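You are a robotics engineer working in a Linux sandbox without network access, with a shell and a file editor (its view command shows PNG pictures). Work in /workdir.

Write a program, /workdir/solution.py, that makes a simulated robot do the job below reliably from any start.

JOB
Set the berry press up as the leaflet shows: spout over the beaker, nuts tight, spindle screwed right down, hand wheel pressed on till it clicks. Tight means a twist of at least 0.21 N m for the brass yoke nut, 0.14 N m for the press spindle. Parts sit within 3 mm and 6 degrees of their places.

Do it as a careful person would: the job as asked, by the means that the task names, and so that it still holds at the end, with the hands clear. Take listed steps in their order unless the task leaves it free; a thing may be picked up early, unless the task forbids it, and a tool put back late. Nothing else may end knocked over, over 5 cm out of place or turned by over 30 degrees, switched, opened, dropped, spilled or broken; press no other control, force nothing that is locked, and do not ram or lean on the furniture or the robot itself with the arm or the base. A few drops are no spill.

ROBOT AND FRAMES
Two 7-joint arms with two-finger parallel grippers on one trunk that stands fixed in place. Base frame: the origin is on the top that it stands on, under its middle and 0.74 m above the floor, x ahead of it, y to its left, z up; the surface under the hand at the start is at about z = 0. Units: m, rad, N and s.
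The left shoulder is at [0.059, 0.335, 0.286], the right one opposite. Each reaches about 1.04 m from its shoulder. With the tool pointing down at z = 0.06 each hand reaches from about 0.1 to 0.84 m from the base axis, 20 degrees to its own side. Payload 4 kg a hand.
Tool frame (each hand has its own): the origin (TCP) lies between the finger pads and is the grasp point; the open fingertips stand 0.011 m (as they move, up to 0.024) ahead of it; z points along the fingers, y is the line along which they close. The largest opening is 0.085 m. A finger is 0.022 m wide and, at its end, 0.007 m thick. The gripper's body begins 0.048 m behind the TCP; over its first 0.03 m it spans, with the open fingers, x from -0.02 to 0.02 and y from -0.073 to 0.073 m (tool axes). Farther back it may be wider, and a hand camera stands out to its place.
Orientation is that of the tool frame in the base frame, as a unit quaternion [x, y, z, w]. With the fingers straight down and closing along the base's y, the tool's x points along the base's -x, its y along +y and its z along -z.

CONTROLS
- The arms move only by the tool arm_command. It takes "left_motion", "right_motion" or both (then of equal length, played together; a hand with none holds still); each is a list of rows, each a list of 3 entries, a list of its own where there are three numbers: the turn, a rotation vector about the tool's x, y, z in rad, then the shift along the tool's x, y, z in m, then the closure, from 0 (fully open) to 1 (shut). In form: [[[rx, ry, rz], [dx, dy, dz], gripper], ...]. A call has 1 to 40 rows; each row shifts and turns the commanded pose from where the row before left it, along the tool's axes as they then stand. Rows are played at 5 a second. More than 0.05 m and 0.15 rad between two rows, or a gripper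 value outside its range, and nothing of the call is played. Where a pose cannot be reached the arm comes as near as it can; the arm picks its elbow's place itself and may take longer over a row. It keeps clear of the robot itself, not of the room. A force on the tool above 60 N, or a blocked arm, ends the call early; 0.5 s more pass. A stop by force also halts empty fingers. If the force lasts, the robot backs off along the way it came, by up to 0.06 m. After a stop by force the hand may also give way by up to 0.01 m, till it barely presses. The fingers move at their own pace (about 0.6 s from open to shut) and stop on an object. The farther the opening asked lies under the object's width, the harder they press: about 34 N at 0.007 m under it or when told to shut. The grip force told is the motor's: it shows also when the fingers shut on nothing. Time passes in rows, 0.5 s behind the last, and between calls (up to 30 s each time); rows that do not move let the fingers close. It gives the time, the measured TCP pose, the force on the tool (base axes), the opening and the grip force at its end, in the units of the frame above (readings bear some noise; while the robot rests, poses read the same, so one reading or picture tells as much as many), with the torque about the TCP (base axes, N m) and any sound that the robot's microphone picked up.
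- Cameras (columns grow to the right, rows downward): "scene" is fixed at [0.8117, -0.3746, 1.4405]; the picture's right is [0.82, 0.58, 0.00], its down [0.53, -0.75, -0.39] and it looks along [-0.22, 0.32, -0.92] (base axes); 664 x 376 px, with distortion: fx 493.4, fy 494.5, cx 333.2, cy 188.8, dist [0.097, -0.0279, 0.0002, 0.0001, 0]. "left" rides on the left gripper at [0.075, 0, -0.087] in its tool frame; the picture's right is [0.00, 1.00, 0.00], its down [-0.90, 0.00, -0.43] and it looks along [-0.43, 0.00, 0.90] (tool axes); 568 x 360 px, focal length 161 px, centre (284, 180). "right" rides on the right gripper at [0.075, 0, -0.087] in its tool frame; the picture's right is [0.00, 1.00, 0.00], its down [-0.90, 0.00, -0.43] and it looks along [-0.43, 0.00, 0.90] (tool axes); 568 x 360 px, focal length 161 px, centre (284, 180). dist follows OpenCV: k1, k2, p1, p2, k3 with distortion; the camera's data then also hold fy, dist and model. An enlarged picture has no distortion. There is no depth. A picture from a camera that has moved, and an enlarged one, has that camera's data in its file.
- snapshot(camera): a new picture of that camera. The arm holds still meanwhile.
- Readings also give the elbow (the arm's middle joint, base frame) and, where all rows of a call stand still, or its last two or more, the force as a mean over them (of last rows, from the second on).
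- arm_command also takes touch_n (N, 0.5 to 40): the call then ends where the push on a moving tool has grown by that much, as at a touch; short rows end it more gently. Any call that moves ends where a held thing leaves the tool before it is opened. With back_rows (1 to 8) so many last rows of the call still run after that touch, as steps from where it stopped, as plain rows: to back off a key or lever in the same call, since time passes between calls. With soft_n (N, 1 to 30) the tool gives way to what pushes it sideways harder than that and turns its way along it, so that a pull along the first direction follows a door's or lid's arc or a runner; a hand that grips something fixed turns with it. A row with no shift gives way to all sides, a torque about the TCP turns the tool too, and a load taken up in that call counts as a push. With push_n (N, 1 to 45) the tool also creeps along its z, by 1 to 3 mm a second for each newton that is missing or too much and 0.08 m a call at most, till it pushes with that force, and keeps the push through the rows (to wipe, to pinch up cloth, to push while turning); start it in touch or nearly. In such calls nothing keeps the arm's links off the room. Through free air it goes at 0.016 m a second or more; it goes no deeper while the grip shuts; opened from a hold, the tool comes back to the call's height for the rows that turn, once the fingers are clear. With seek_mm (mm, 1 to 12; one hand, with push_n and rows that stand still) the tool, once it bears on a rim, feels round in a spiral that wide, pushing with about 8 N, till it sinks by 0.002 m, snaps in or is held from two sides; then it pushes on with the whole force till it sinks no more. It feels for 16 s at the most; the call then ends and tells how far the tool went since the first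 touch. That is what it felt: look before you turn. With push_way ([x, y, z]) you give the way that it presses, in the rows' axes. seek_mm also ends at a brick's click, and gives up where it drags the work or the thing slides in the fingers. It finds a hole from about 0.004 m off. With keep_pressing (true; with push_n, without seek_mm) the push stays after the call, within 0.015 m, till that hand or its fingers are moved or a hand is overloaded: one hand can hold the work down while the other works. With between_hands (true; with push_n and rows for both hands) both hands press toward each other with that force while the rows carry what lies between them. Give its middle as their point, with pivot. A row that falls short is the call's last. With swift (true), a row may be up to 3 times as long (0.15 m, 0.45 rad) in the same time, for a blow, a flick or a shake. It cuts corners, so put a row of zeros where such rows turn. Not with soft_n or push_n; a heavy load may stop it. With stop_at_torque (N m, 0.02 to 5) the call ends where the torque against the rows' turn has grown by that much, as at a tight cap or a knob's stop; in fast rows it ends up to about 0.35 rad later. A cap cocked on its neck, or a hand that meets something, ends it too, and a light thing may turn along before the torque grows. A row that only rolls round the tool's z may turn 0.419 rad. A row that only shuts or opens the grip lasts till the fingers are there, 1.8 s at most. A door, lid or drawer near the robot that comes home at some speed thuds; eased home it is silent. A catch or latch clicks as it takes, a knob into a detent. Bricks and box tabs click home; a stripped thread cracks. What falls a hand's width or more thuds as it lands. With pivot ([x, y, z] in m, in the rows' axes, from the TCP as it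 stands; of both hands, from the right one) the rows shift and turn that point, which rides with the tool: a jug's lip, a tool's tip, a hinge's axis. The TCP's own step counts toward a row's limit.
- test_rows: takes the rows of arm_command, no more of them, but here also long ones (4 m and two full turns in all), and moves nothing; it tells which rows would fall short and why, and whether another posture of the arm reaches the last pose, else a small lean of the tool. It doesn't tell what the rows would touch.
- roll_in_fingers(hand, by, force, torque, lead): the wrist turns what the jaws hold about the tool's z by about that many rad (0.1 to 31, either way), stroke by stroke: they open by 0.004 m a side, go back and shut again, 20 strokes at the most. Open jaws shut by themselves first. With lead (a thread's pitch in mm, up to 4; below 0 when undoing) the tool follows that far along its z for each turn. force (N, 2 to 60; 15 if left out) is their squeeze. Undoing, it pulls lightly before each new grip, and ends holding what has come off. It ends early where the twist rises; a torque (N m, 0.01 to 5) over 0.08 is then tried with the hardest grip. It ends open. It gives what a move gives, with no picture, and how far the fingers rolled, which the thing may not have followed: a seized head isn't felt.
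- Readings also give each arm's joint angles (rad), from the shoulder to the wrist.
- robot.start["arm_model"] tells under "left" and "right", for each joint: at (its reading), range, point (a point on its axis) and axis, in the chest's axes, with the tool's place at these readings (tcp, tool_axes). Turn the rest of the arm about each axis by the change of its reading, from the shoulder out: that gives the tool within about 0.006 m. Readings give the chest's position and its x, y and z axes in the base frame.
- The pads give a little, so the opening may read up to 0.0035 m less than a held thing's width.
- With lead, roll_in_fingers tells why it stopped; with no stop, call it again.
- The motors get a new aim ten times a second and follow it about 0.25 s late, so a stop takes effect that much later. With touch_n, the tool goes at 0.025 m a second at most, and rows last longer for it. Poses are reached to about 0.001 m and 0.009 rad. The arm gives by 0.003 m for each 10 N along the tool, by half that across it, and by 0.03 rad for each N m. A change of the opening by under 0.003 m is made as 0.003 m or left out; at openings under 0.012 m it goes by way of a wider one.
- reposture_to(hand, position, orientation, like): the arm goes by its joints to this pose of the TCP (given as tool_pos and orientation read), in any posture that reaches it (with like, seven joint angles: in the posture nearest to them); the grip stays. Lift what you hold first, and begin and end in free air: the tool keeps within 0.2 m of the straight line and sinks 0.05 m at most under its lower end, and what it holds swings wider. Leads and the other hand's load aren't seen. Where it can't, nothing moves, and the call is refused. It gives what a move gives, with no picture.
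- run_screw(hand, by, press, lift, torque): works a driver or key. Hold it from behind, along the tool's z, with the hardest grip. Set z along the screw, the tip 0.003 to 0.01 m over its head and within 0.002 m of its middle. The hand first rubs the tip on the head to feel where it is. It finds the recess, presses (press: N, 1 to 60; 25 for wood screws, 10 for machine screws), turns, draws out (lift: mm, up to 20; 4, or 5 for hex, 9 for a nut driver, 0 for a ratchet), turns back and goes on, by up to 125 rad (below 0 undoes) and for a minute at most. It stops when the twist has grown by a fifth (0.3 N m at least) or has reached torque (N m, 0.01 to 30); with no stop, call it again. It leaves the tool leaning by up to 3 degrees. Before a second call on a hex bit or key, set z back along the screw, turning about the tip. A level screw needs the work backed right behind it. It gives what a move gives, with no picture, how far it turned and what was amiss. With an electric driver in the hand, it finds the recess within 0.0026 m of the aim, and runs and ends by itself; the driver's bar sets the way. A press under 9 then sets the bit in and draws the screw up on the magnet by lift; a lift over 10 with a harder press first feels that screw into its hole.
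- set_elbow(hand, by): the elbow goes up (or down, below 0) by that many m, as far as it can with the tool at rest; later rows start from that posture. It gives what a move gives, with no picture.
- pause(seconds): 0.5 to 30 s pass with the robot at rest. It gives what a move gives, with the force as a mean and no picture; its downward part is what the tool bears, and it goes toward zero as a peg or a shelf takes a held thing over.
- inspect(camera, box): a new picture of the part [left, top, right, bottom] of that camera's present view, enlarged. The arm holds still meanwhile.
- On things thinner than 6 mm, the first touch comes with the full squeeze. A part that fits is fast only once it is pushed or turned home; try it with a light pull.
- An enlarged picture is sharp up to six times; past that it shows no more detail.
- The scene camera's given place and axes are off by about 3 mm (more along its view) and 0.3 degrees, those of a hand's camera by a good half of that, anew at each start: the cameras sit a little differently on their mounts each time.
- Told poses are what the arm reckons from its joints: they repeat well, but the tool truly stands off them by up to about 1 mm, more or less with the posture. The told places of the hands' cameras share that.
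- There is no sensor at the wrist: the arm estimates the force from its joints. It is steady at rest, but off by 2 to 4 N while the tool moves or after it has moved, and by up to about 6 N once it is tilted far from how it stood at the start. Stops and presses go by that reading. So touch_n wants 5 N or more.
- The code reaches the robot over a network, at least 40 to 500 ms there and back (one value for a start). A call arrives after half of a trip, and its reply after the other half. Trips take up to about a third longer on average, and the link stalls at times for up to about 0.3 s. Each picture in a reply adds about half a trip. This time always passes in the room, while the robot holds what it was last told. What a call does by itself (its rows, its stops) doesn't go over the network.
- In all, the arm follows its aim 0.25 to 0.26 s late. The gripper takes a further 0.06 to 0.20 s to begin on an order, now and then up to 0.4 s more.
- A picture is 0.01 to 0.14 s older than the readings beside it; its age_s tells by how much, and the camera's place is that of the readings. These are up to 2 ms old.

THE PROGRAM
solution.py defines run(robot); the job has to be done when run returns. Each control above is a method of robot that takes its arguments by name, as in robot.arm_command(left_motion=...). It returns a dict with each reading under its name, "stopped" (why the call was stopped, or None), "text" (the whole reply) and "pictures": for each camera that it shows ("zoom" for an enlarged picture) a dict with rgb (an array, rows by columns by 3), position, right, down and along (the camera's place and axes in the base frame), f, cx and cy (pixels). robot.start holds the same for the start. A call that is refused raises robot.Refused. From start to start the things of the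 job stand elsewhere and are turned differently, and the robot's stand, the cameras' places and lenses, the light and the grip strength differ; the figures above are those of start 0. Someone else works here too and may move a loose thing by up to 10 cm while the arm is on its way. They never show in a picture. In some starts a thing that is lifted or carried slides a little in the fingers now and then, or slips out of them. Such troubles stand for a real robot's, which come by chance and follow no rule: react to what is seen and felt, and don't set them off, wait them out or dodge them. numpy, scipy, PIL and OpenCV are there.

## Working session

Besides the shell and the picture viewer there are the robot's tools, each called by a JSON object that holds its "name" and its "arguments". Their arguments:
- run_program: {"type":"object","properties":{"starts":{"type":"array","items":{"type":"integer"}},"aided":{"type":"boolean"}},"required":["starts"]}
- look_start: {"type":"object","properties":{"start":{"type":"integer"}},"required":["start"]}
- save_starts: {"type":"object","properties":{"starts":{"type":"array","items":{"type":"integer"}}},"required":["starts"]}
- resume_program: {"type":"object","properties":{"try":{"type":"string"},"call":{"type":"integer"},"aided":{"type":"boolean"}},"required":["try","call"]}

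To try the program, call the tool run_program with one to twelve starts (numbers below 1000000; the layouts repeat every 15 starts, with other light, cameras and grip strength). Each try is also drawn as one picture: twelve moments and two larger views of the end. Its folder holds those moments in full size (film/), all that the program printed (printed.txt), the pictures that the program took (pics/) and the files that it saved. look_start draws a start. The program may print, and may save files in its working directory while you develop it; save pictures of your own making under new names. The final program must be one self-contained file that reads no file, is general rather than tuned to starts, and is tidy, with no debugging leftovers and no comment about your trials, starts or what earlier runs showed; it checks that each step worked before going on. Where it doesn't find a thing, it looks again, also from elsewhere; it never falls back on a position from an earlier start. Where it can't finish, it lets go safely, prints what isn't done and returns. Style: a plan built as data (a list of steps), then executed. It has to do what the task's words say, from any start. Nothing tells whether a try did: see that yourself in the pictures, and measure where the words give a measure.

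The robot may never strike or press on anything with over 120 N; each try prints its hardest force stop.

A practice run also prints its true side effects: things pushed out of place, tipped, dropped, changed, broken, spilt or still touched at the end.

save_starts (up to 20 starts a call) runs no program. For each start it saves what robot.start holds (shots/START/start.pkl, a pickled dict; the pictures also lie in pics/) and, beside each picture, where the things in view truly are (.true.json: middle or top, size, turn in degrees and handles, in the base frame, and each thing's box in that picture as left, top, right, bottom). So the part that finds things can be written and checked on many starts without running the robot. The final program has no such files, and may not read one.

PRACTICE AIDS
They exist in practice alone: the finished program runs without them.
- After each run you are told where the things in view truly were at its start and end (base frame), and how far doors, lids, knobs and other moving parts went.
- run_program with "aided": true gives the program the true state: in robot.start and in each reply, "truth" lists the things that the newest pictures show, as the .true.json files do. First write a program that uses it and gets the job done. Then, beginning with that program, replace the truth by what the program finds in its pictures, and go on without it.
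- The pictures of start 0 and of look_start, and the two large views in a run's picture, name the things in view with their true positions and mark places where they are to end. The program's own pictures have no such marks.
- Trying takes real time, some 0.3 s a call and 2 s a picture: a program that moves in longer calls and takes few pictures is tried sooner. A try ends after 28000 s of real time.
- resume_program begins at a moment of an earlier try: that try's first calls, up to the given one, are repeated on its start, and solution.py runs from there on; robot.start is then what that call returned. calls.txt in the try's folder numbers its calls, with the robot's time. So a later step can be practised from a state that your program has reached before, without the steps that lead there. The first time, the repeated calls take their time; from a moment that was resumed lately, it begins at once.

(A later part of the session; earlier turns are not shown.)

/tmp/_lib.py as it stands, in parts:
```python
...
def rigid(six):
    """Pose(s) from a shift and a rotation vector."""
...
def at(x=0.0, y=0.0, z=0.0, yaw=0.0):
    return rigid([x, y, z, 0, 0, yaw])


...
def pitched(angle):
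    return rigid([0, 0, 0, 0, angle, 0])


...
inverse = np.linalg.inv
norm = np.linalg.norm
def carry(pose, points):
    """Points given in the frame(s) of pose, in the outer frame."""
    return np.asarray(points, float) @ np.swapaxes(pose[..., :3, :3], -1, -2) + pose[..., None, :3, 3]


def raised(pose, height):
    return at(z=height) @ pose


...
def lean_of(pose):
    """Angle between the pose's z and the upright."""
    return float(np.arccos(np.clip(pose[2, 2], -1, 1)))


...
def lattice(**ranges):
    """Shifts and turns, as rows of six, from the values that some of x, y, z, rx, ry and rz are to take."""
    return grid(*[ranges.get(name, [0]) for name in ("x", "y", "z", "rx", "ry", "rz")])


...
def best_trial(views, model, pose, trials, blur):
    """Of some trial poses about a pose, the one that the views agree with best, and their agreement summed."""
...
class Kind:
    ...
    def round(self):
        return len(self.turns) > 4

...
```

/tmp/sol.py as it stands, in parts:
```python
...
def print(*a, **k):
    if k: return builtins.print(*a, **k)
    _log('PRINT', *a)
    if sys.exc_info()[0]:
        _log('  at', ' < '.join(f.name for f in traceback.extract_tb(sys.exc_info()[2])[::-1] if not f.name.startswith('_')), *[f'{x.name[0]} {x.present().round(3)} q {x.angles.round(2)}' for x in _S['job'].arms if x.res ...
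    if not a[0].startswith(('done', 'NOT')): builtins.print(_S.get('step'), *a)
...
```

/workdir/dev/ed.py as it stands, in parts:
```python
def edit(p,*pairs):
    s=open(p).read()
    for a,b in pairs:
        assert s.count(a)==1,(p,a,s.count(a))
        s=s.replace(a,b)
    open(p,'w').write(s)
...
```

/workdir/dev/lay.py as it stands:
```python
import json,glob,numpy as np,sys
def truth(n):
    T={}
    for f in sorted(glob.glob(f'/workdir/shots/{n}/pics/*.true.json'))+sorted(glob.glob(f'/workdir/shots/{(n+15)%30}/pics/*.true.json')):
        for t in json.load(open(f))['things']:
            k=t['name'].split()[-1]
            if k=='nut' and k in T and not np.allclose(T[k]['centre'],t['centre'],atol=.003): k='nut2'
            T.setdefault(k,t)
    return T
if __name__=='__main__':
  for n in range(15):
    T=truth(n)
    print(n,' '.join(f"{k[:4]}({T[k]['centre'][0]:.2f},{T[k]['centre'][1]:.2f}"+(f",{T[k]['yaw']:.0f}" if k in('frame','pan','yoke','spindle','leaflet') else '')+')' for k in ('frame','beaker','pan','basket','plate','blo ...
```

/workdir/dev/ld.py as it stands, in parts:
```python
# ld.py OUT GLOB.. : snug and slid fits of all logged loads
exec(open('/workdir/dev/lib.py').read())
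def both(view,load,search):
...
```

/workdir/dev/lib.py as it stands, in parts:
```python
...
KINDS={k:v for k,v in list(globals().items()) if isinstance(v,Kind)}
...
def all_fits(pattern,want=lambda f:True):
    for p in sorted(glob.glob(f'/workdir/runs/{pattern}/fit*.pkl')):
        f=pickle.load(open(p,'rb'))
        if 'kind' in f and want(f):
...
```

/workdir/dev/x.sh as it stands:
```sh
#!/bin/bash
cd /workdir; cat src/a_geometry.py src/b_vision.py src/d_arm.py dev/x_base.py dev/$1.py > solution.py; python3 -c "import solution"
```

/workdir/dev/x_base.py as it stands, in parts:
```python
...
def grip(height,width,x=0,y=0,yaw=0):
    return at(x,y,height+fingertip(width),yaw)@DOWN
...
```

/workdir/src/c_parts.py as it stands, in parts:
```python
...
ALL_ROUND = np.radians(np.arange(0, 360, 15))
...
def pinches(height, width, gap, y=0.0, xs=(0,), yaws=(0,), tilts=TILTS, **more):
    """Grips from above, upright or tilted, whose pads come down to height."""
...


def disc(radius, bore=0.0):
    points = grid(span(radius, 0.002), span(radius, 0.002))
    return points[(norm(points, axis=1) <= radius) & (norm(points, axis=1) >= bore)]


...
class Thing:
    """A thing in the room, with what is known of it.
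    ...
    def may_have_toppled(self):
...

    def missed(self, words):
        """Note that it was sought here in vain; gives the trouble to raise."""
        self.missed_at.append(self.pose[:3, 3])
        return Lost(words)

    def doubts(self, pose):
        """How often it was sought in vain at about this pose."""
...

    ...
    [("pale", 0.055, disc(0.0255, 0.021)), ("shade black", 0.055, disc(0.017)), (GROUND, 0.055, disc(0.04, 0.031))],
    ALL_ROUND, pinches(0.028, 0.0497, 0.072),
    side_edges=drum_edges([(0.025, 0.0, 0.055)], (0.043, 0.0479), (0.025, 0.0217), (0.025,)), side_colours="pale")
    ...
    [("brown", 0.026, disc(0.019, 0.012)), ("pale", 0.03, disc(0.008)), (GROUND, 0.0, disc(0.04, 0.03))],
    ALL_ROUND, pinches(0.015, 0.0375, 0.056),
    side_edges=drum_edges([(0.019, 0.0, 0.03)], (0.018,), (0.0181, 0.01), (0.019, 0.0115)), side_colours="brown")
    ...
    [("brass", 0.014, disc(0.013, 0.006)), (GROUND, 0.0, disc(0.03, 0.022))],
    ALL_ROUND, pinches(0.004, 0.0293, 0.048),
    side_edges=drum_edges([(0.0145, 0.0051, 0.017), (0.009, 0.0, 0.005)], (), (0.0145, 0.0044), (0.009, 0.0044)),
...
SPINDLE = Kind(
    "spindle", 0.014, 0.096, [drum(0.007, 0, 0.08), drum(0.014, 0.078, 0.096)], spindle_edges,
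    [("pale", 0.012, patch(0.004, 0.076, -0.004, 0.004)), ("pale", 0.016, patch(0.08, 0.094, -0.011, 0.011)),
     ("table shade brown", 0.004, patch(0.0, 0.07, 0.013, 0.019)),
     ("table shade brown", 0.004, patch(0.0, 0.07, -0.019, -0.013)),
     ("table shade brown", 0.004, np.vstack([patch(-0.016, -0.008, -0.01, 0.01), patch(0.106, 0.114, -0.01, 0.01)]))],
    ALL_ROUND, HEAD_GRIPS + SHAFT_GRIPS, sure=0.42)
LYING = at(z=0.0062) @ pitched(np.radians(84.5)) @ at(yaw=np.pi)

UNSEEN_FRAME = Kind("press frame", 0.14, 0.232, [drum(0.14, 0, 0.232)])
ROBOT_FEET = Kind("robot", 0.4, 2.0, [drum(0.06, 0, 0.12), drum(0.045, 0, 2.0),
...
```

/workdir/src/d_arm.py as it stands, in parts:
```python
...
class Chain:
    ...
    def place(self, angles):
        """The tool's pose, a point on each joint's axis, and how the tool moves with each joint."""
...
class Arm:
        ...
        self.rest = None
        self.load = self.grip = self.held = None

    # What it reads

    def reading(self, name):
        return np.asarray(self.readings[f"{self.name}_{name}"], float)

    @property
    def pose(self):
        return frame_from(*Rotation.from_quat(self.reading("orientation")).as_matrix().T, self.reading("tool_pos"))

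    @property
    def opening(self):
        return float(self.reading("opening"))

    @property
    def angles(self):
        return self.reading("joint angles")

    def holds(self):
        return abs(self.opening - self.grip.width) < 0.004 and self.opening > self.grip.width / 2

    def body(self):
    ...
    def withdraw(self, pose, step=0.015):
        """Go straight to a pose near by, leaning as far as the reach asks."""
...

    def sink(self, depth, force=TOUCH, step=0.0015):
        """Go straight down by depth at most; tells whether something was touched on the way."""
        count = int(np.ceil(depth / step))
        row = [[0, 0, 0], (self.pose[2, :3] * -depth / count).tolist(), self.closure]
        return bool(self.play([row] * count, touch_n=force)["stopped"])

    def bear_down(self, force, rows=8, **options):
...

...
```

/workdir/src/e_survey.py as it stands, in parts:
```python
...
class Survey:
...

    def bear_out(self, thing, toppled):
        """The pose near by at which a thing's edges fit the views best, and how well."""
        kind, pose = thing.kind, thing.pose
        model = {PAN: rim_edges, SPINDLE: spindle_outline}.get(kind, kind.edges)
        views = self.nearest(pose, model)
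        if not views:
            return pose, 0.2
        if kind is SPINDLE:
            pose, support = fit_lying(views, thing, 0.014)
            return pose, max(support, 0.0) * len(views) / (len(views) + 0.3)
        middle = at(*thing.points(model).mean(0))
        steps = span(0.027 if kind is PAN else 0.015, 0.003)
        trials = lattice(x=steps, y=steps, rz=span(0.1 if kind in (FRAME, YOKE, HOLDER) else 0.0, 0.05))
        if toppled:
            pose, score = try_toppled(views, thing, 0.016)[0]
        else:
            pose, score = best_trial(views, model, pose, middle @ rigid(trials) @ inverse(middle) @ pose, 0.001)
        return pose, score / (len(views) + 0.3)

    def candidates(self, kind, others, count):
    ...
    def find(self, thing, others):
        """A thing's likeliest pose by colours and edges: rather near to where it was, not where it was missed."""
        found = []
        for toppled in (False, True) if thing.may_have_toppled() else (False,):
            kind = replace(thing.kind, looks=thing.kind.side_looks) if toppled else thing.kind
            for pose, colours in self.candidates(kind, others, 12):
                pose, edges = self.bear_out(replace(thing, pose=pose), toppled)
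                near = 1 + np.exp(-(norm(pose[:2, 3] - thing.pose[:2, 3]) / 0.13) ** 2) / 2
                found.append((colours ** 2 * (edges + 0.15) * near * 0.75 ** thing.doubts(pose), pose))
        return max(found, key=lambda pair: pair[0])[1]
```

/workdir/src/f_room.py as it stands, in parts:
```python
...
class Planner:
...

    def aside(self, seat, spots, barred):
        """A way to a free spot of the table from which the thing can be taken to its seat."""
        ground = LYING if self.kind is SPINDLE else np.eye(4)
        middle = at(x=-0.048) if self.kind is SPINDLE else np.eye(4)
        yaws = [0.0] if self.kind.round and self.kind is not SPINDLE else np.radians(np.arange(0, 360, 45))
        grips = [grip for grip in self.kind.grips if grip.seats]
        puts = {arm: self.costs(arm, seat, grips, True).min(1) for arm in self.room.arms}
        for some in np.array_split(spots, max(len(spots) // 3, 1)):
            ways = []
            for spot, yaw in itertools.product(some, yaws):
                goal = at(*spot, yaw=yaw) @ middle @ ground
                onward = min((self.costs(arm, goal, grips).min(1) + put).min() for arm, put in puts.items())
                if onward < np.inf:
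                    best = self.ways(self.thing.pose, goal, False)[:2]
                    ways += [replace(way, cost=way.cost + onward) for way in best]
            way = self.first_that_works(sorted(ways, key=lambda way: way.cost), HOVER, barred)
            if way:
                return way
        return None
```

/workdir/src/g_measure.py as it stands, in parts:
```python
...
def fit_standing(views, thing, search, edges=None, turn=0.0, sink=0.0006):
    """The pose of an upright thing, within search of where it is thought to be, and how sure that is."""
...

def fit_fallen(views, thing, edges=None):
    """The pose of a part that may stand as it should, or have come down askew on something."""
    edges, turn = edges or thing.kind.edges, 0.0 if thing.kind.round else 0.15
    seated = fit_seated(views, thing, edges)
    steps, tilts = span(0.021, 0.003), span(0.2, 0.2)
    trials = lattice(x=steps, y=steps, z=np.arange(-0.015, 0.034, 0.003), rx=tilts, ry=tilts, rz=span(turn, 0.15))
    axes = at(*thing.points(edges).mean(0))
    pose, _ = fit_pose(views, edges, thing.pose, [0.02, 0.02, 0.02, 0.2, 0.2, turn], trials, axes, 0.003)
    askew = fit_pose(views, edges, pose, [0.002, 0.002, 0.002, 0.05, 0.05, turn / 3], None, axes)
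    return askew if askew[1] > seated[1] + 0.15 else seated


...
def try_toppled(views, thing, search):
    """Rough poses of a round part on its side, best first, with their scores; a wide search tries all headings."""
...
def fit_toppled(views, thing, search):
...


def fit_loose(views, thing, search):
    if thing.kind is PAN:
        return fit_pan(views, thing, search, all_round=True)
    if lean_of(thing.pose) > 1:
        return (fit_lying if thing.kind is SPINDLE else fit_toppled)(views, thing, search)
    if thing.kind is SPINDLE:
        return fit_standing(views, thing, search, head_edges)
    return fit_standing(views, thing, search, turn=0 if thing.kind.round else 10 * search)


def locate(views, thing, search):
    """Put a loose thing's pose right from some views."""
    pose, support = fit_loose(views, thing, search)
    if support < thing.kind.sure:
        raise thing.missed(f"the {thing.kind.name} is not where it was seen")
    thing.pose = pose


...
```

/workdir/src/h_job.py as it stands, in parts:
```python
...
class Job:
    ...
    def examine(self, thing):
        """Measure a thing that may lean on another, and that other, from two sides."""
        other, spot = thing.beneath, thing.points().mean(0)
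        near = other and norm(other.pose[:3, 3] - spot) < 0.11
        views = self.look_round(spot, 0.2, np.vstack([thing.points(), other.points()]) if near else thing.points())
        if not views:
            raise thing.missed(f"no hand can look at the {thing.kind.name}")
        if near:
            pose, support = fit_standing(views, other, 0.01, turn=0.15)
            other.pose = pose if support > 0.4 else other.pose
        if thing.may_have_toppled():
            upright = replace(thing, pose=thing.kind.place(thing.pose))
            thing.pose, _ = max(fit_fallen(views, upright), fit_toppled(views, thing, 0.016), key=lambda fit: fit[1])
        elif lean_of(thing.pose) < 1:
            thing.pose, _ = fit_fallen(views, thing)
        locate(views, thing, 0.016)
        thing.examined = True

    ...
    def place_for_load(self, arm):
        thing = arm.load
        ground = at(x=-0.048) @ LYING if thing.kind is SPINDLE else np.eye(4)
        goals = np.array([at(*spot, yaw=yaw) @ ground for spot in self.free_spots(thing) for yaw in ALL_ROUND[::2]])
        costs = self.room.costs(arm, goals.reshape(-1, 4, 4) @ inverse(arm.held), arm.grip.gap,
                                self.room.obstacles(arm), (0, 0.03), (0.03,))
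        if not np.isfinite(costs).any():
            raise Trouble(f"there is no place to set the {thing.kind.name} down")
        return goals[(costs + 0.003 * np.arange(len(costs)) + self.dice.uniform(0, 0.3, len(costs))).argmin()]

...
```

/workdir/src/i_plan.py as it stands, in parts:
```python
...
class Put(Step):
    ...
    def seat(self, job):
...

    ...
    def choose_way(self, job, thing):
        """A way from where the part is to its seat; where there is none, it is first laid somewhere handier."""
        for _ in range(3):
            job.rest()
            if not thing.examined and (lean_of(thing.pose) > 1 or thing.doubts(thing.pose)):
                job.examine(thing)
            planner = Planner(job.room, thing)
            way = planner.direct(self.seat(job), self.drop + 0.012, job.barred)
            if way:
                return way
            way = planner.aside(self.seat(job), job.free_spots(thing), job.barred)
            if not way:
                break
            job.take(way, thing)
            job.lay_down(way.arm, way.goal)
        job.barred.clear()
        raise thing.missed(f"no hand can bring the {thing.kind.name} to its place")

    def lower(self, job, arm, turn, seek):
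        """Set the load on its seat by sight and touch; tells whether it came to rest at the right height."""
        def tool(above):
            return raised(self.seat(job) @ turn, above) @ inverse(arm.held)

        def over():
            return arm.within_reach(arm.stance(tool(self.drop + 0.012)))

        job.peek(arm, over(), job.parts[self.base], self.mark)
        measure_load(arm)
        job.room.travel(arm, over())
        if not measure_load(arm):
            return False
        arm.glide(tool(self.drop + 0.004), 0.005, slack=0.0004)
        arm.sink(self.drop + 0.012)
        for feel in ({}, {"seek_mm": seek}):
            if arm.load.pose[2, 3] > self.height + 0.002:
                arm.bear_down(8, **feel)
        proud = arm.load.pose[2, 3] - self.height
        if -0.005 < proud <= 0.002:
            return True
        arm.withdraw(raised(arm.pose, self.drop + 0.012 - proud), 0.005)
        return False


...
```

View /tmp/m.png

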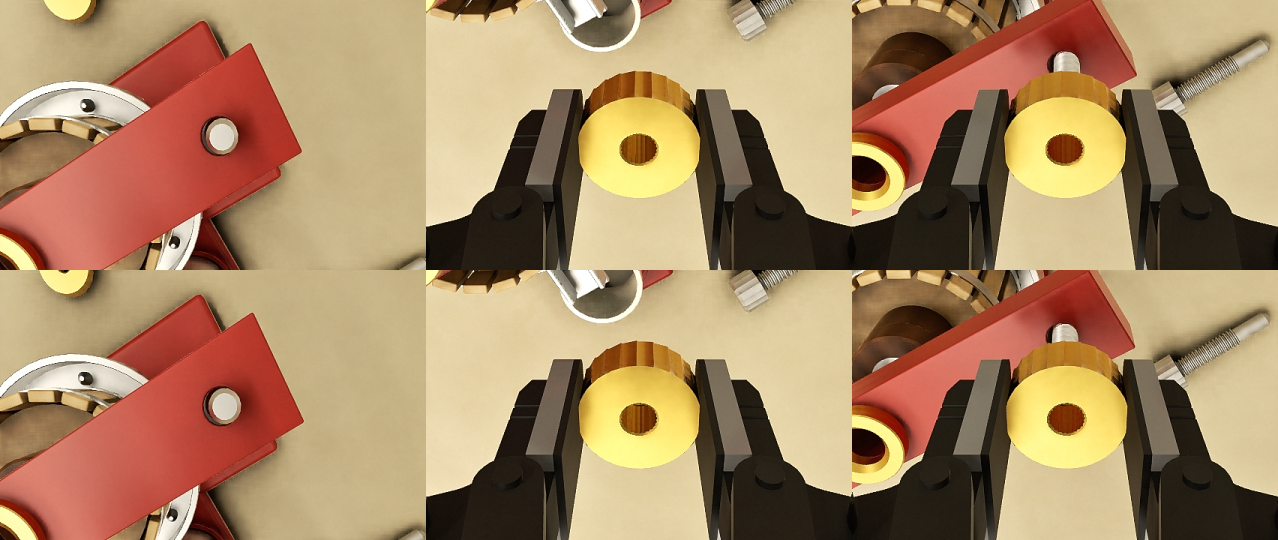

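```bash
cd /workdir && python3 - <<'EOF'
import glob,re,collections,numpy as np
H={0:.015,1:.078,2:.089,3:.139,4:.151,5:.2,6:.2235,8:.2235,10:.195,12:.263}
L=collections.defaultdict(list); S=collections.defaultdict(list)
for f in sorted(glob.glob('runs/0[23][0-9]_*/log.txt')):
    if int(f[5:8]) not in (28,29,31,35,38): continue
    step=None; seq=[]
    for l in open(f):
        m=re.search(r'STEP (\d+)',l)
        if m: step=int(m[1])
        if step not in H: continue
        m=re.search(r'sank hit=\w+ z ([\d.]+)',l)
        if m and float(m[1])>H[step]-.012: S[step].append((float(m[1])-H[step])*1000)
        m=re.search(r'let go at z ([\d.]+)',l)
        if m and float(m[1])>H[step]-.012: L[step].append((float(m[1])-H[step])*1000)
for s in H:
    print(s,len(L[s]),'let go',np.percentile(L[s],[0,5,50,95,100]).round(1),'| first touch',len(S[s]),np.percentile(S[s],[0,50,90]).round(1),'>2:',sorted(round(x,1) for x in S[s] if x>2))
EOF
```

```text
0 58 let go [-2.6 -1.   0.1  1.   1.8] | first touch 60 [-2.6  0.1  0.7] >2: [2.2, 2.8, 4.9]
1 58 let go [-2.3 -1.5 -0.2  1.   1.8] | first touch 58 [-2.3 -0.2  0.8] >2: [2.0, 2.2, 3.0, 4.5]
2 58 let go [-1.3 -1.1  0.1  0.7  0.9] | first touch 59 [-1.3  0.1  0.6] >2: [6.7, 8.3]
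3 58 let go [-0.4 -0.3  0.2  1.2  1.4] | first touch 58 [-0.4  0.3  1.1] >2: [16.2, 22.5]
4 58 let go [-0.8 -0.7  0.3  1.3  1.7] | first touch 58 [-0.8  0.3  1.3] >2: [11.9, 12.5, 12.6, 12.9]
5 57 let go [-0.9 -0.4  0.5  1.3  1.7] | first touch 57 [-0.9  0.5  0.9] >2: [3.2, 9.1]
6 57 let go [-2.6  0.3  1.1  1.8  2. ] | first touch 57 [0.1 1.1 1.6] >2: [2.1, 5.3]
8 55 let go [-2.6  0.4  1.1  1.6  2. ] | first touch 59 [0.4 1.2 2.3] >2: [2.0, 2.2, 2.7, 3.5, 3.9, 7.7, 10.6, 11.4]
10 55 let go [-2.  -0.9 -0.3  0.3  1.2] | first touch 55 [-2.  -0.3  0.1] >2: []
12 54 let go [-1.2 -0.4  0.4  1.   1. ] | first touch 54 [-1.2  0.4  0.9] >2: [11.9]
```

```bash
cd /workdir && rm -rf src_before_topple && cp -r src dev/src_v1 && cat > /tmp/e.py <<'EOF'
exec(open('dev/ed.py').read())
edit('src/i_plan.py',('''        """Set the load on its seat by sight and touch; tells whether it came to rest at the right height."""
''','''        """Set the load on its seat by sight and touch; tells whether it rests at the right height, or is caught."""
'''),("""        for feel in ({}, {"seek_mm": seek}):
            if arm.load.pose[2, 3] > self.height + 0.002:
                arm.bear_down(8, **feel)
        proud = arm.load.pose[2, 3] - self.height
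        if -0.005 < proud <= 0.002:
            return True
        arm.withdraw(raised(arm.pose, self.drop + 0.012 - proud), 0.005)
        return False
""","""        for above, feel in ((0.002, {}), (0.003, {"seek_mm": seek})):
            if arm.load.pose[2, 3] > self.height + above:
                arm.bear_down(8, **feel)
        proud = arm.load.pose[2, 3] - self.height
        clear = raised(arm.pose, self.drop + 0.012 - proud)
        if -0.005 < proud <= 0.0035 or arm.sink(-0.008, force=15):
            return True
        arm.withdraw(clear, 0.005)
        return False
"""),("""            if not thing.examined and (lean_of(thing.pose) > 1 or thing.doubts(thing.pose)):
""","""            doubtful = lean_of(thing.pose) > 1 or thing.may_have_toppled() or thing.doubts(thing.pose)
            if doubtful and not thing.examined:
"""))
edit('src/d_arm.py',('''        """Go straight down by depth at most; tells whether something was touched on the way."""
        count = int(np.ceil(depth / step))
''','''        """Go straight down by depth at most (up, below 0); tells whether something was in the way."""
        count = int(np.ceil(abs(depth) / step))
'''))
edit('src/c_parts.py',('''def disc(radius, bore=0.0):
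''','''def from_either_end(grips, height):
    """The grips on a part of some height, and their like from its foot."""
    return grips + [replace(grip, pose=at(z=height) @ pitched(np.pi) @ grip.pose, seats=False) for grip in grips]


def disc(radius, bore=0.0):
'''),('''    @property
    def side_looks(self):
''','''    @property
    def upturned(self):
        """Its pose on its head, over the origin."""
        return at(z=self.height) @ pitched(np.pi)

    @property
    def side_looks(self):
'''),('''    def missed(self, words):
''','''    def may_be_upturned(self):
        """Whether it is worth looking for on its head, which takes a grip from its foot."""
        return self.may_have_toppled() and any(grip.pose[2, 2] > 0 for grip in self.kind.grips)

    def missed(self, words):
'''),("ALL_ROUND, pinches(0.028, 0.0497, 0.072),","ALL_ROUND, from_either_end(pinches(0.028, 0.0497, 0.072), 0.055),"),
("ALL_ROUND, pinches(0.015, 0.0375, 0.056),","ALL_ROUND, from_either_end(pinches(0.015, 0.0375, 0.056), 0.0304),"),
("ALL_ROUND, pinches(0.004, 0.0293, 0.048),","ALL_ROUND, from_either_end(pinches(0.004, 0.0293, 0.048), 0.017),"),
("""LYING = at(z=0.0062) @ pitched(np.radians(84.5)) @ at(yaw=np.pi)
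""","""LYING = at(z=0.0062) @ pitched(np.radians(84.5)) @ at(yaw=np.pi)
LYING_CENTRED = at(x=-SPINDLE.height / 2) @ LYING
"""))
edit('src/e_survey.py',("""        if toppled:
            pose, score = try_toppled(views, thing, 0.016)[0]
        else:
            pose, score = best_trial(views, model, pose, middle @ rigid(trials) @ inverse(middle) @ pose, 0.001)
        return pose, score / (len(views) + 0.3)
""","""        poses = middle @ rigid(trials) @ inverse(middle) @ pose
        fits = try_toppled(views, thing, 0.016) if fallen else [best_trial(views, model, pose, poses, 0.001)]
        if fallen and thing.may_be_upturned():
            fits.append(best_trial(views, kind.side_edges, pose @ kind.upturned, poses @ kind.upturned, 0.001))
        pose, score = max(fits, key=lambda fit: fit[1])
        return pose, score / (len(views) + 0.3)
"""),("def bear_out(self, thing, toppled):","def bear_out(self, thing, fallen):"),
("""        for toppled in (False, True) if thing.may_have_toppled() else (False,):
            kind = replace(thing.kind, looks=thing.kind.side_looks) if toppled else thing.kind
""","""        for fallen in (False, True) if thing.may_have_toppled() else (False,):
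            kind = replace(thing.kind, looks=thing.kind.side_looks) if fallen else thing.kind
"""),("self.bear_out(replace(thing, pose=pose), toppled)","self.bear_out(replace(thing, pose=pose), fallen)"))
edit('src/g_measure.py',("""    if lean_of(thing.pose) > 1:
        return (fit_lying""","""    if lean_of(thing.pose) > 2.4:
        return fit_standing(views, thing, search, thing.kind.side_edges)
    if lean_of(thing.pose) > 1:
        return (fit_lying"""),('''def locate(views, thing, search):
''','''def fit_dropped(views, thing):
    """The pose of a round part that may have come down on its foot, on its side or on its head."""
    upright = thing.kind.place(thing.pose)
    fits = [fit_fallen(views, replace(thing, pose=upright)), fit_toppled(views, thing, 0.016)]
    if thing.may_be_upturned():
        fits.append(fit_loose(views, replace(thing, pose=upright @ thing.kind.upturned), 0.016))
    return max(fits, key=lambda fit: fit[1])


def locate(views, thing, search):
'''))
edit('src/h_job.py',("""            upright = replace(thing, pose=thing.kind.place(thing.pose))
            thing.pose, _ = max(fit_fallen(views, upright), fit_toppled(views, thing, 0.016), key=lambda fit: fit[1])
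""","""            thing.pose, _ = fit_dropped(views, thing)
"""),("""        ground = at(x=-0.048) @ LYING if thing.kind is SPINDLE else np.eye(4)
""","""        ground = LYING_CENTRED if thing.kind is SPINDLE else thing.kind.upturned if arm.held[2, 2] > 0 else np.eye(4)
"""))
edit('src/f_room.py',('''    def aside(self, seat, spots, barred):
        """A way to a free spot of the table from which the thing can be taken to its seat."""
        ground = LYING if self.kind is SPINDLE else np.eye(4)
        middle = at(x=-0.048) if self.kind is SPINDLE else np.eye(4)
        yaws = [0.0] if self.kind.round and self.kind is not SPINDLE else np.radians(np.arange(0, 360, 45))
''','''    def attitudes(self):
        """The poses, over the origin, in which the thing may be set down for a new grip."""
        yaws = rigid(lattice(rz=ALL_ROUND[::3]))
        if self.kind is SPINDLE:
            return yaws @ LYING_CENTRED
        if lean_of(self.thing.pose) > 1:
            return [np.eye(4), *yaws @ self.kind.toppled]
        return yaws[:1] if self.kind.round else yaws

    def aside(self, seat, spots, barred):
        """A way to a free spot of the table from which the thing can be taken to its seat."""
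'''),("""            for spot, yaw in itertools.product(some, yaws):
                goal = at(*spot, yaw=yaw) @ middle @ ground
""","""            for spot, attitude in itertools.product(some, self.attitudes()):
                goal = at(*spot) @ attitude
"""))
EOF
python3 /tmp/e.py; cat > /tmp/up.py <<'EOF'
exec(open('dev/lib.py').read())
for pat in sys.argv[1:]:
  for f in all_fits(pat,lambda f:f['kind'] in ('BLOCK','NUT','BEAKER') and f['caller']=='examine' and f['tag']=='fit_fallen'):
    K=KINDS[f['kind']]; ts=[t for t in f['truth'] if t['name'].split()[-1]==K.name.split()[-1]]
    t=min(ts,key=lambda t:norm(t['centre'][:2]-f['guess'][:2,3])) if ts else None
    if t and norm(t['centre'][:2]-f['guess'][:2,3])>.03: continue
    th=Thing(K,f['guess'],dropped=True); up=K.place(th.pose); V=f['views']
    r=[fit_fallen(V,replace(th,pose=up)),fit_toppled(V,th,.016),fit_loose(V,replace(th,pose=up@K.upturned),.016)]
    print(f['id'],K.name,t and t['tilt'],['%.2f'%x[1] for x in r], t and ((carry(max(r,key=lambda x:x[1])[0],[[0,0,K.height/2]])[0]-t['centre'])*1000).round(1))
EOF
timeout 550 python3 /tmp/up.py '041*' '040*' '039*' '03[58]*'
```

```text
041_45:9 pressure block 78 ['0.14', '0.29', '0.24'] [ 0.7  4.7 -7. ]
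041_46:10 pressure block 90 ['0.19', '0.68', '0.19'] [ 0.7  0.3 -1. ]
041_46:22 nut 90 ['0.36', '0.61', '0.33'] [-1.1 -0.4  0. ]
041_46:32 nut 90 ['0.33', '0.64', '0.35'] [-0.8  0.  -0.5]
041_46:38 nut 90 ['0.31', '0.60', '0.31'] [-0.4  0.  -0.1]
041_47:22 nut 90 ['0.34', '0.71', '0.33'] [ 0.6 -0.3 -0.7]
041_48:10 pressure block 90 ['0.27', '0.71', '0.30'] [0.5 0.1 0.1]
041_48:26 nut 90 ['0.34', '0.60', '0.33'] [-0.4  0.3 -0.3]
041_49:9 pressure block 180 ['0.41', '0.23', '0.48'] [-0.2 -0.2 -0.5]
041_49:15 pressure block 180 ['0.45', '0.18', '0.52'] [-0.4  0.1 -0.9]
041_49:21 pressure block 180 ['0.52', '0.27', '0.49'] [ 0.1  0.3 -0.2]
041_50:9 pressure block 180 ['0.49', '0.26', '0.51'] [-0.6 -0.4 -1.1]
041_50:15 pressure block 180 ['0.47', '0.25', '0.54'] [-0.  -0.3 -1. ]
040_45:10 beaker 90 ['0.10', '0.62', '0.26'] [ 0.   0.1 -0.7]
040_46:10 beaker 90 ['0.13', '0.70', '0.19'] [-0.1 -0.  -1.5]
040_48:10 beaker 90 ['0.15', '0.66', '0.21'] [ 0.  -0.7 -0.5]
040_49:10 beaker 91 ['0.19', '0.75', '0.24'] [ 0.2  0.3 -1.2]
040_50:10 beaker 90 ['0.13', '0.59', '0.21'] [-0.8  0.2 -0.6]
040_50:16 beaker 90 ['0.21', '0.65', '0.23'] [-0.6  0.1 -0.1]
039_34:73 nut 90 ['0.25', '0.63', '0.28'] [-0.2  0.3  0.7]
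039_34:77 nut 90 ['0.21', '0.58', '0.26'] [ 0.5 -0.7 -0.6]
039_34:81 nut 90 ['0.29', '0.62', '0.26'] [-0.2 -0.2  0.1]
```

```bash
cd /workdir; ls; ls src dev; wc -l src/*; cat dev/build.sh; cat /tmp/up.py; echo ------; cat /tmp/sv.py; echo -----; cat dev/lib.py
```

```text
dev
pics
runs
shots
solution.py
src
start0
dev:
build.sh
cal.py
col.py
e1.py
ed.py
explore_base.py
final_v1.py
fix4.pkl
fix4b.pkl
fix4l.pkl
geo.py
harness.py
lay.py
ld.py
lg.sh
lib.py
m1.py
m2.py
m3.py
m4.py
m5.py
m6.py
m7.py
m8.py
mc.py
mont.py
plan_test.py
ready.py
reg.py
regl.py
regs.py
rolls.py
show.py
src_v1
stat.py
sv.py
sv2.py
sv3.py
sv4.py
top.py
wall.py
x.sh
x1.py
x10.py
x2.py
x3.py
x4.py
x5.py
x6.py
x7.py
x8.py
x9.py
x_base.py
x_drop.py
x_topple.py
x_topple2.py
x_twist.py
x_wall.py

src:
a_geometry.py
b_vision.py
c_parts.py
d_arm.py
e_survey.py
f_room.py
g_measure.py
h_job.py
i_plan.py
   138 src/a_geometry.py
   236 src/b_vision.py
   396 src/c_parts.py
   365 src/d_arm.py
   179 src/e_survey.py
   244 src/f_room.py
   168 src/g_measure.py
   291 src/h_job.py
   199 src/i_plan.py
  2216 total
#!/bin/bash
# build.sh final | build.sh dev [LAST_STEP_EXCL [STATE_FILE]]
cd /workdir; cat src/[a-y]_*.py > /tmp/sol.py
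if [ "$1" != final ]; then cat dev/harness.py >> /tmp/sol.py; echo "_LAST=${2:-99}; _RESUME='$3'" >> /tmp/sol.py; fi
cp /tmp/sol.py solution.py; python3 -c "import solution" && wc -l solution.py
exec(open('dev/lib.py').read())
for pat in sys.argv[1:]:
  for f in all_fits(pat,lambda f:f['kind'] in ('BLOCK','NUT','BEAKER') and f['caller']=='examine' and f['tag']=='fit_fallen'):
    K=KINDS[f['kind']]; ts=[t for t in f['truth'] if t['name'].split()[-1]==K.name.split()[-1]]
    t=min(ts,key=lambda t:norm(t['centre'][:2]-f['guess'][:2,3])) if ts else None
    if t and norm(t['centre'][:2]-f['guess'][:2,3])>.03: continue
    th=Thing(K,f['guess'],dropped=True); up=K.place(th.pose); V=f['views']
    r=[fit_fallen(V,replace(th,pose=up)),fit_toppled(V,th,.016),fit_loose(V,replace(th,pose=up@K.upturned),.016)]
    print(f['id'],K.name,t and t['tilt'],['%.2f'%x[1] for x in r], t and ((carry(max(r,key=lambda x:x[1])[0],[[0,0,K.height/2]])[0]-t['centre'])*1000).round(1))
------
exec(open('dev/lib.py').read())
for p in sorted(glob.glob(f'runs/{sys.argv[1]}/fit*.pkl')):
    f=pickle.load(open(p,'rb'))
    if f['tag']!='survey': continue
    for t in f['truth']:
        name=t['name'].split()[-1]
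        if name not in sys.argv[2:] or t['tilt']<60: continue
        if name=='nut': name='first nut'
        K=PARTS[name]
        S=Survey([unpack(d) for d in f['views']]); fx=[Thing(k,q) for k,q in zip((ROBOT_FEET,LEAFLET,WALL),f['fixtures'])]
        others=[Thing(PARTS[k],q) for k,q in f['things'].items() if k!=name]
        S.leave_out([fx[1]]+[o for o in others if o.pose[2,3]>.01 or o.kind is FRAME])
        q=S.find(Thing(K,at(*(np.array(t['centre'][:2])+.07)),dropped=True),fx+others)
        c=carry(q,[[0,0,K.height/2]])[0]
        print(p[5:-4],name,t['centre'],'err',((c-t['centre'])*1000).round(0),'lean',np.degrees(lean_of(q)).round(0),'head',np.degrees(yaw_of(K.place(q))).round(0),flush=True)
-----
import sys,pickle,glob,os
src=''.join(open(f).read() for f in sorted(glob.glob('/workdir/src/[a-y]_*.py')))
open('/tmp/_lib.py','w').write(src)
exec(compile(src,'/tmp/_lib.py','exec'))
np.set_printoptions(precision=4, suppress=True, linewidth=200)
def oldfix(f):
    f=pickle.load(open('/workdir/dev/'+f,'rb')); return LENS@rigid(np.r_[f[:3],-f[3:6]])
def lview(l,lens):
    return View(l[4],l[2]@lens,l[2],l[3])
def overlay(view,pose,model,sc=1,col=(0,255,0),im=None):
    if im is None: im=cv2.resize(view.rgb,None,fx=sc,fy=sc,interpolation=cv2.INTER_CUBIC)[...,::-1].copy()
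    rel=inverse(view.camera)@pose
    e=visible_edges(view,rel,model)
    for u,v in (view.pixels(carry(rel,e[:,:3]))+.5)*sc-.5:
        cv2.circle(im,(int(round(u*8)),int(round(v*8))),7,col,-1,cv2.LINE_AA,3)
    return im
def tile(ims,cols,name='/tmp/m.png',sc=1):
    H=max(i.shape[0] for i in ims);W=max(i.shape[1] for i in ims)
    ims=[np.pad(i,((0,H-i.shape[0]),(0,W-i.shape[1]),(0,0))) for i in ims]
    while len(ims)%cols: ims.append(np.zeros_like(ims[0]))
    im=np.vstack([np.hstack(ims[k:k+cols]) for k in range(0,len(ims),cols)])
    if sc!=1: im=cv2.resize(im,None,fx=sc,fy=sc,interpolation=cv2.INTER_AREA)
    cv2.imwrite(name,im)
def unwrap(view,pose,z0,z1,r,res=1e-4):
    eye=(inverse(pose)@view.camera)[:3,3]; s=np.array([-eye[1],eye[0],0]); s/=norm(s)
    Z,S=np.meshgrid(np.arange(z0,z1,res),np.arange(-r,r,res))
    P=S[...,None]*s+Z[...,None]*UP
    im=view.sample(view.rgb,view.pixels(carry(inverse(view.camera)@pose,P.reshape(-1,3)).reshape(P.shape)))[...,::-1].copy()
    for z in np.arange(np.ceil(z0/.005)*.005,z1,.005): cv2.line(im,(int(round((z-z0)/res)),0),(int(round((z-z0)/res)),8+6*(round(z/.005)%2==0)),(255,0,0),1)
    return im
sys.path.insert(0,'/workdir/dev')
from lay import truth as truth_of
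def start_of(n): return pickle.load(open(f'/workdir/shots/{n}/start.pkl','rb'))
def tool_of(st,h):
    P=np.eye(4); P[:3,:3]=Rotation.from_quat(st[h+'_orientation']).as_matrix(); P[:3,3]=st[h+'_tool_pos']; return P
def tpose(T,k):
    t=T[k]; P=at(t['centre'][0],t['centre'][1],0,np.radians(t['yaw']))
    return P@at(y={'frame':0.035,'pan':0.0135}.get(k,0))
def old_views(tag):
    L=pickle.load(open('/workdir/runs/005_start4/log.pkl','rb')); out=[]
    for l in L:
        if l[0]==tag:
            P=np.eye(4); P[:3,3]=l[2][0]; P[:3,:3]=l[2][1]
            out.append(View(l[3],P@oldfix('fix4b.pkl' if l[1][0]=='r' else 'fix4l.pkl'),P,.085))
    return out
def refine(views,make,g0,pose,names=None,reach=.001,yaw=False):
    """make(g)->model; per-view xy offsets with prior"""
    g=np.array(g0,float); n=len(g); x=np.zeros(n+3+2*len(views)); x[:n]=g
    def rel(x,i): return inverse(views[i].camera)@pose@at(x[n]+x[n+3+2*i],x[n+1]+x[n+4+2*i],0,x[n+2])
    for w in (2,1.5,1,.7,.5):
        F=[];M=[]
        for i,v in enumerate(views):
            eye=inverse(rel(x,i))[:3,3]; e=make(x[:n])(eye); m=v.shows(carry(rel(x,i),e[:,:3])); M.append((eye,m)); F.append(v.find_edges(rel(x,i),e[m],reach*w))
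        res=lambda x:np.concatenate([((v.pixels(carry(rel(x,i),make(x[:n])(M[i][0])[M[i][1],:3]))-F[i][0])*F[i][1]).sum(1)*F[i][2] for i,v in enumerate(views)])
        ok=np.concatenate([f[3] for f in F])
        for it in range(3):
            r=res(x); W=ok/(1+(r/(reach*w/4))**2)/(1.5e-4**2)/8
            J=np.array([(res(x+1e-5*e)-r)/1e-5 for e in np.eye(len(x))]).T
            st=np.r_[[.002]*n,.003,.003,.03 if yaw else 1e-6,[.0003]*(2*len(views))]**-2; x0=np.r_[g0,np.zeros(len(x)-n)]
            x-=np.linalg.solve(J.T*W@J+np.diag(st),J.T*W@r+st*(x-x0))
    print('g',np.round(x[:n]*1000,2),'pose',x[n:n+3],'support',(ok&(abs(r)<3e-4)).mean().round(2))
    return x[:n],pose@at(x[n],x[n+1],0,x[n+2])
KINDS={k:v for k,v in list(globals().items()) if isinstance(v,Kind)}
def unpack(d):
    v=View(dict(rgb=cv2.imdecode(d['png'],1),f=d['focal'][0],fy=d['focal'][1],cx=d['centre'][0]+.5,cy=d['centre'][1]+.5,dist=d['bend']),d['camera'],d['tool'],d['opening'],[Thing(KINDS[k],p) for k,p in d['screens']])
    for k,x in d.get('more',{}).items(): setattr(v,k,x)
    return v
def fit_of(run,n):
    f=pickle.load(open(glob.glob(f'/workdir/runs/{run}*/fit{n:03d}.pkl')[0],'rb')); f['views']=[unpack(d) for d in f['views']]; return f
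import re
def all_fits(pattern,want=lambda f:True):
    for p in sorted(glob.glob(f'/workdir/runs/{pattern}/fit*.pkl')):
        f=pickle.load(open(p,'rb'))
        if 'kind' in f and want(f):
            f['views']=[unpack(d) for d in f['views']]; f['id']=p.split('/')[-2].replace('_start','_')+':'+str(int(p[-7:-4])); yield f
def true_pose(f,near=None):
    K=KINDS[f['kind']]; near=f['pose'] if near is None else near; off=[0,{FRAME:-.035,PAN:-.0135}.get(K,0),K.height/2]
    ts=[t for t in f['truth'] if t['name'].split()[-1]==K.name.split()[-1]]
    if not ts: return None
    t=min(ts,key=lambda t:norm(t['centre']-carry(near,[off])[0]))
    if K.round: P=near.copy(); P[:3,3]+=t['centre']-carry(near,[off])[0]; return P
    y=np.radians(t['yaw']); y=yaw_of(near)+wrap((y-yaw_of(near))*len(K.turns))/len(K.turns)
    return at(*t['centre'],y)@at(*-np.array(off))
```

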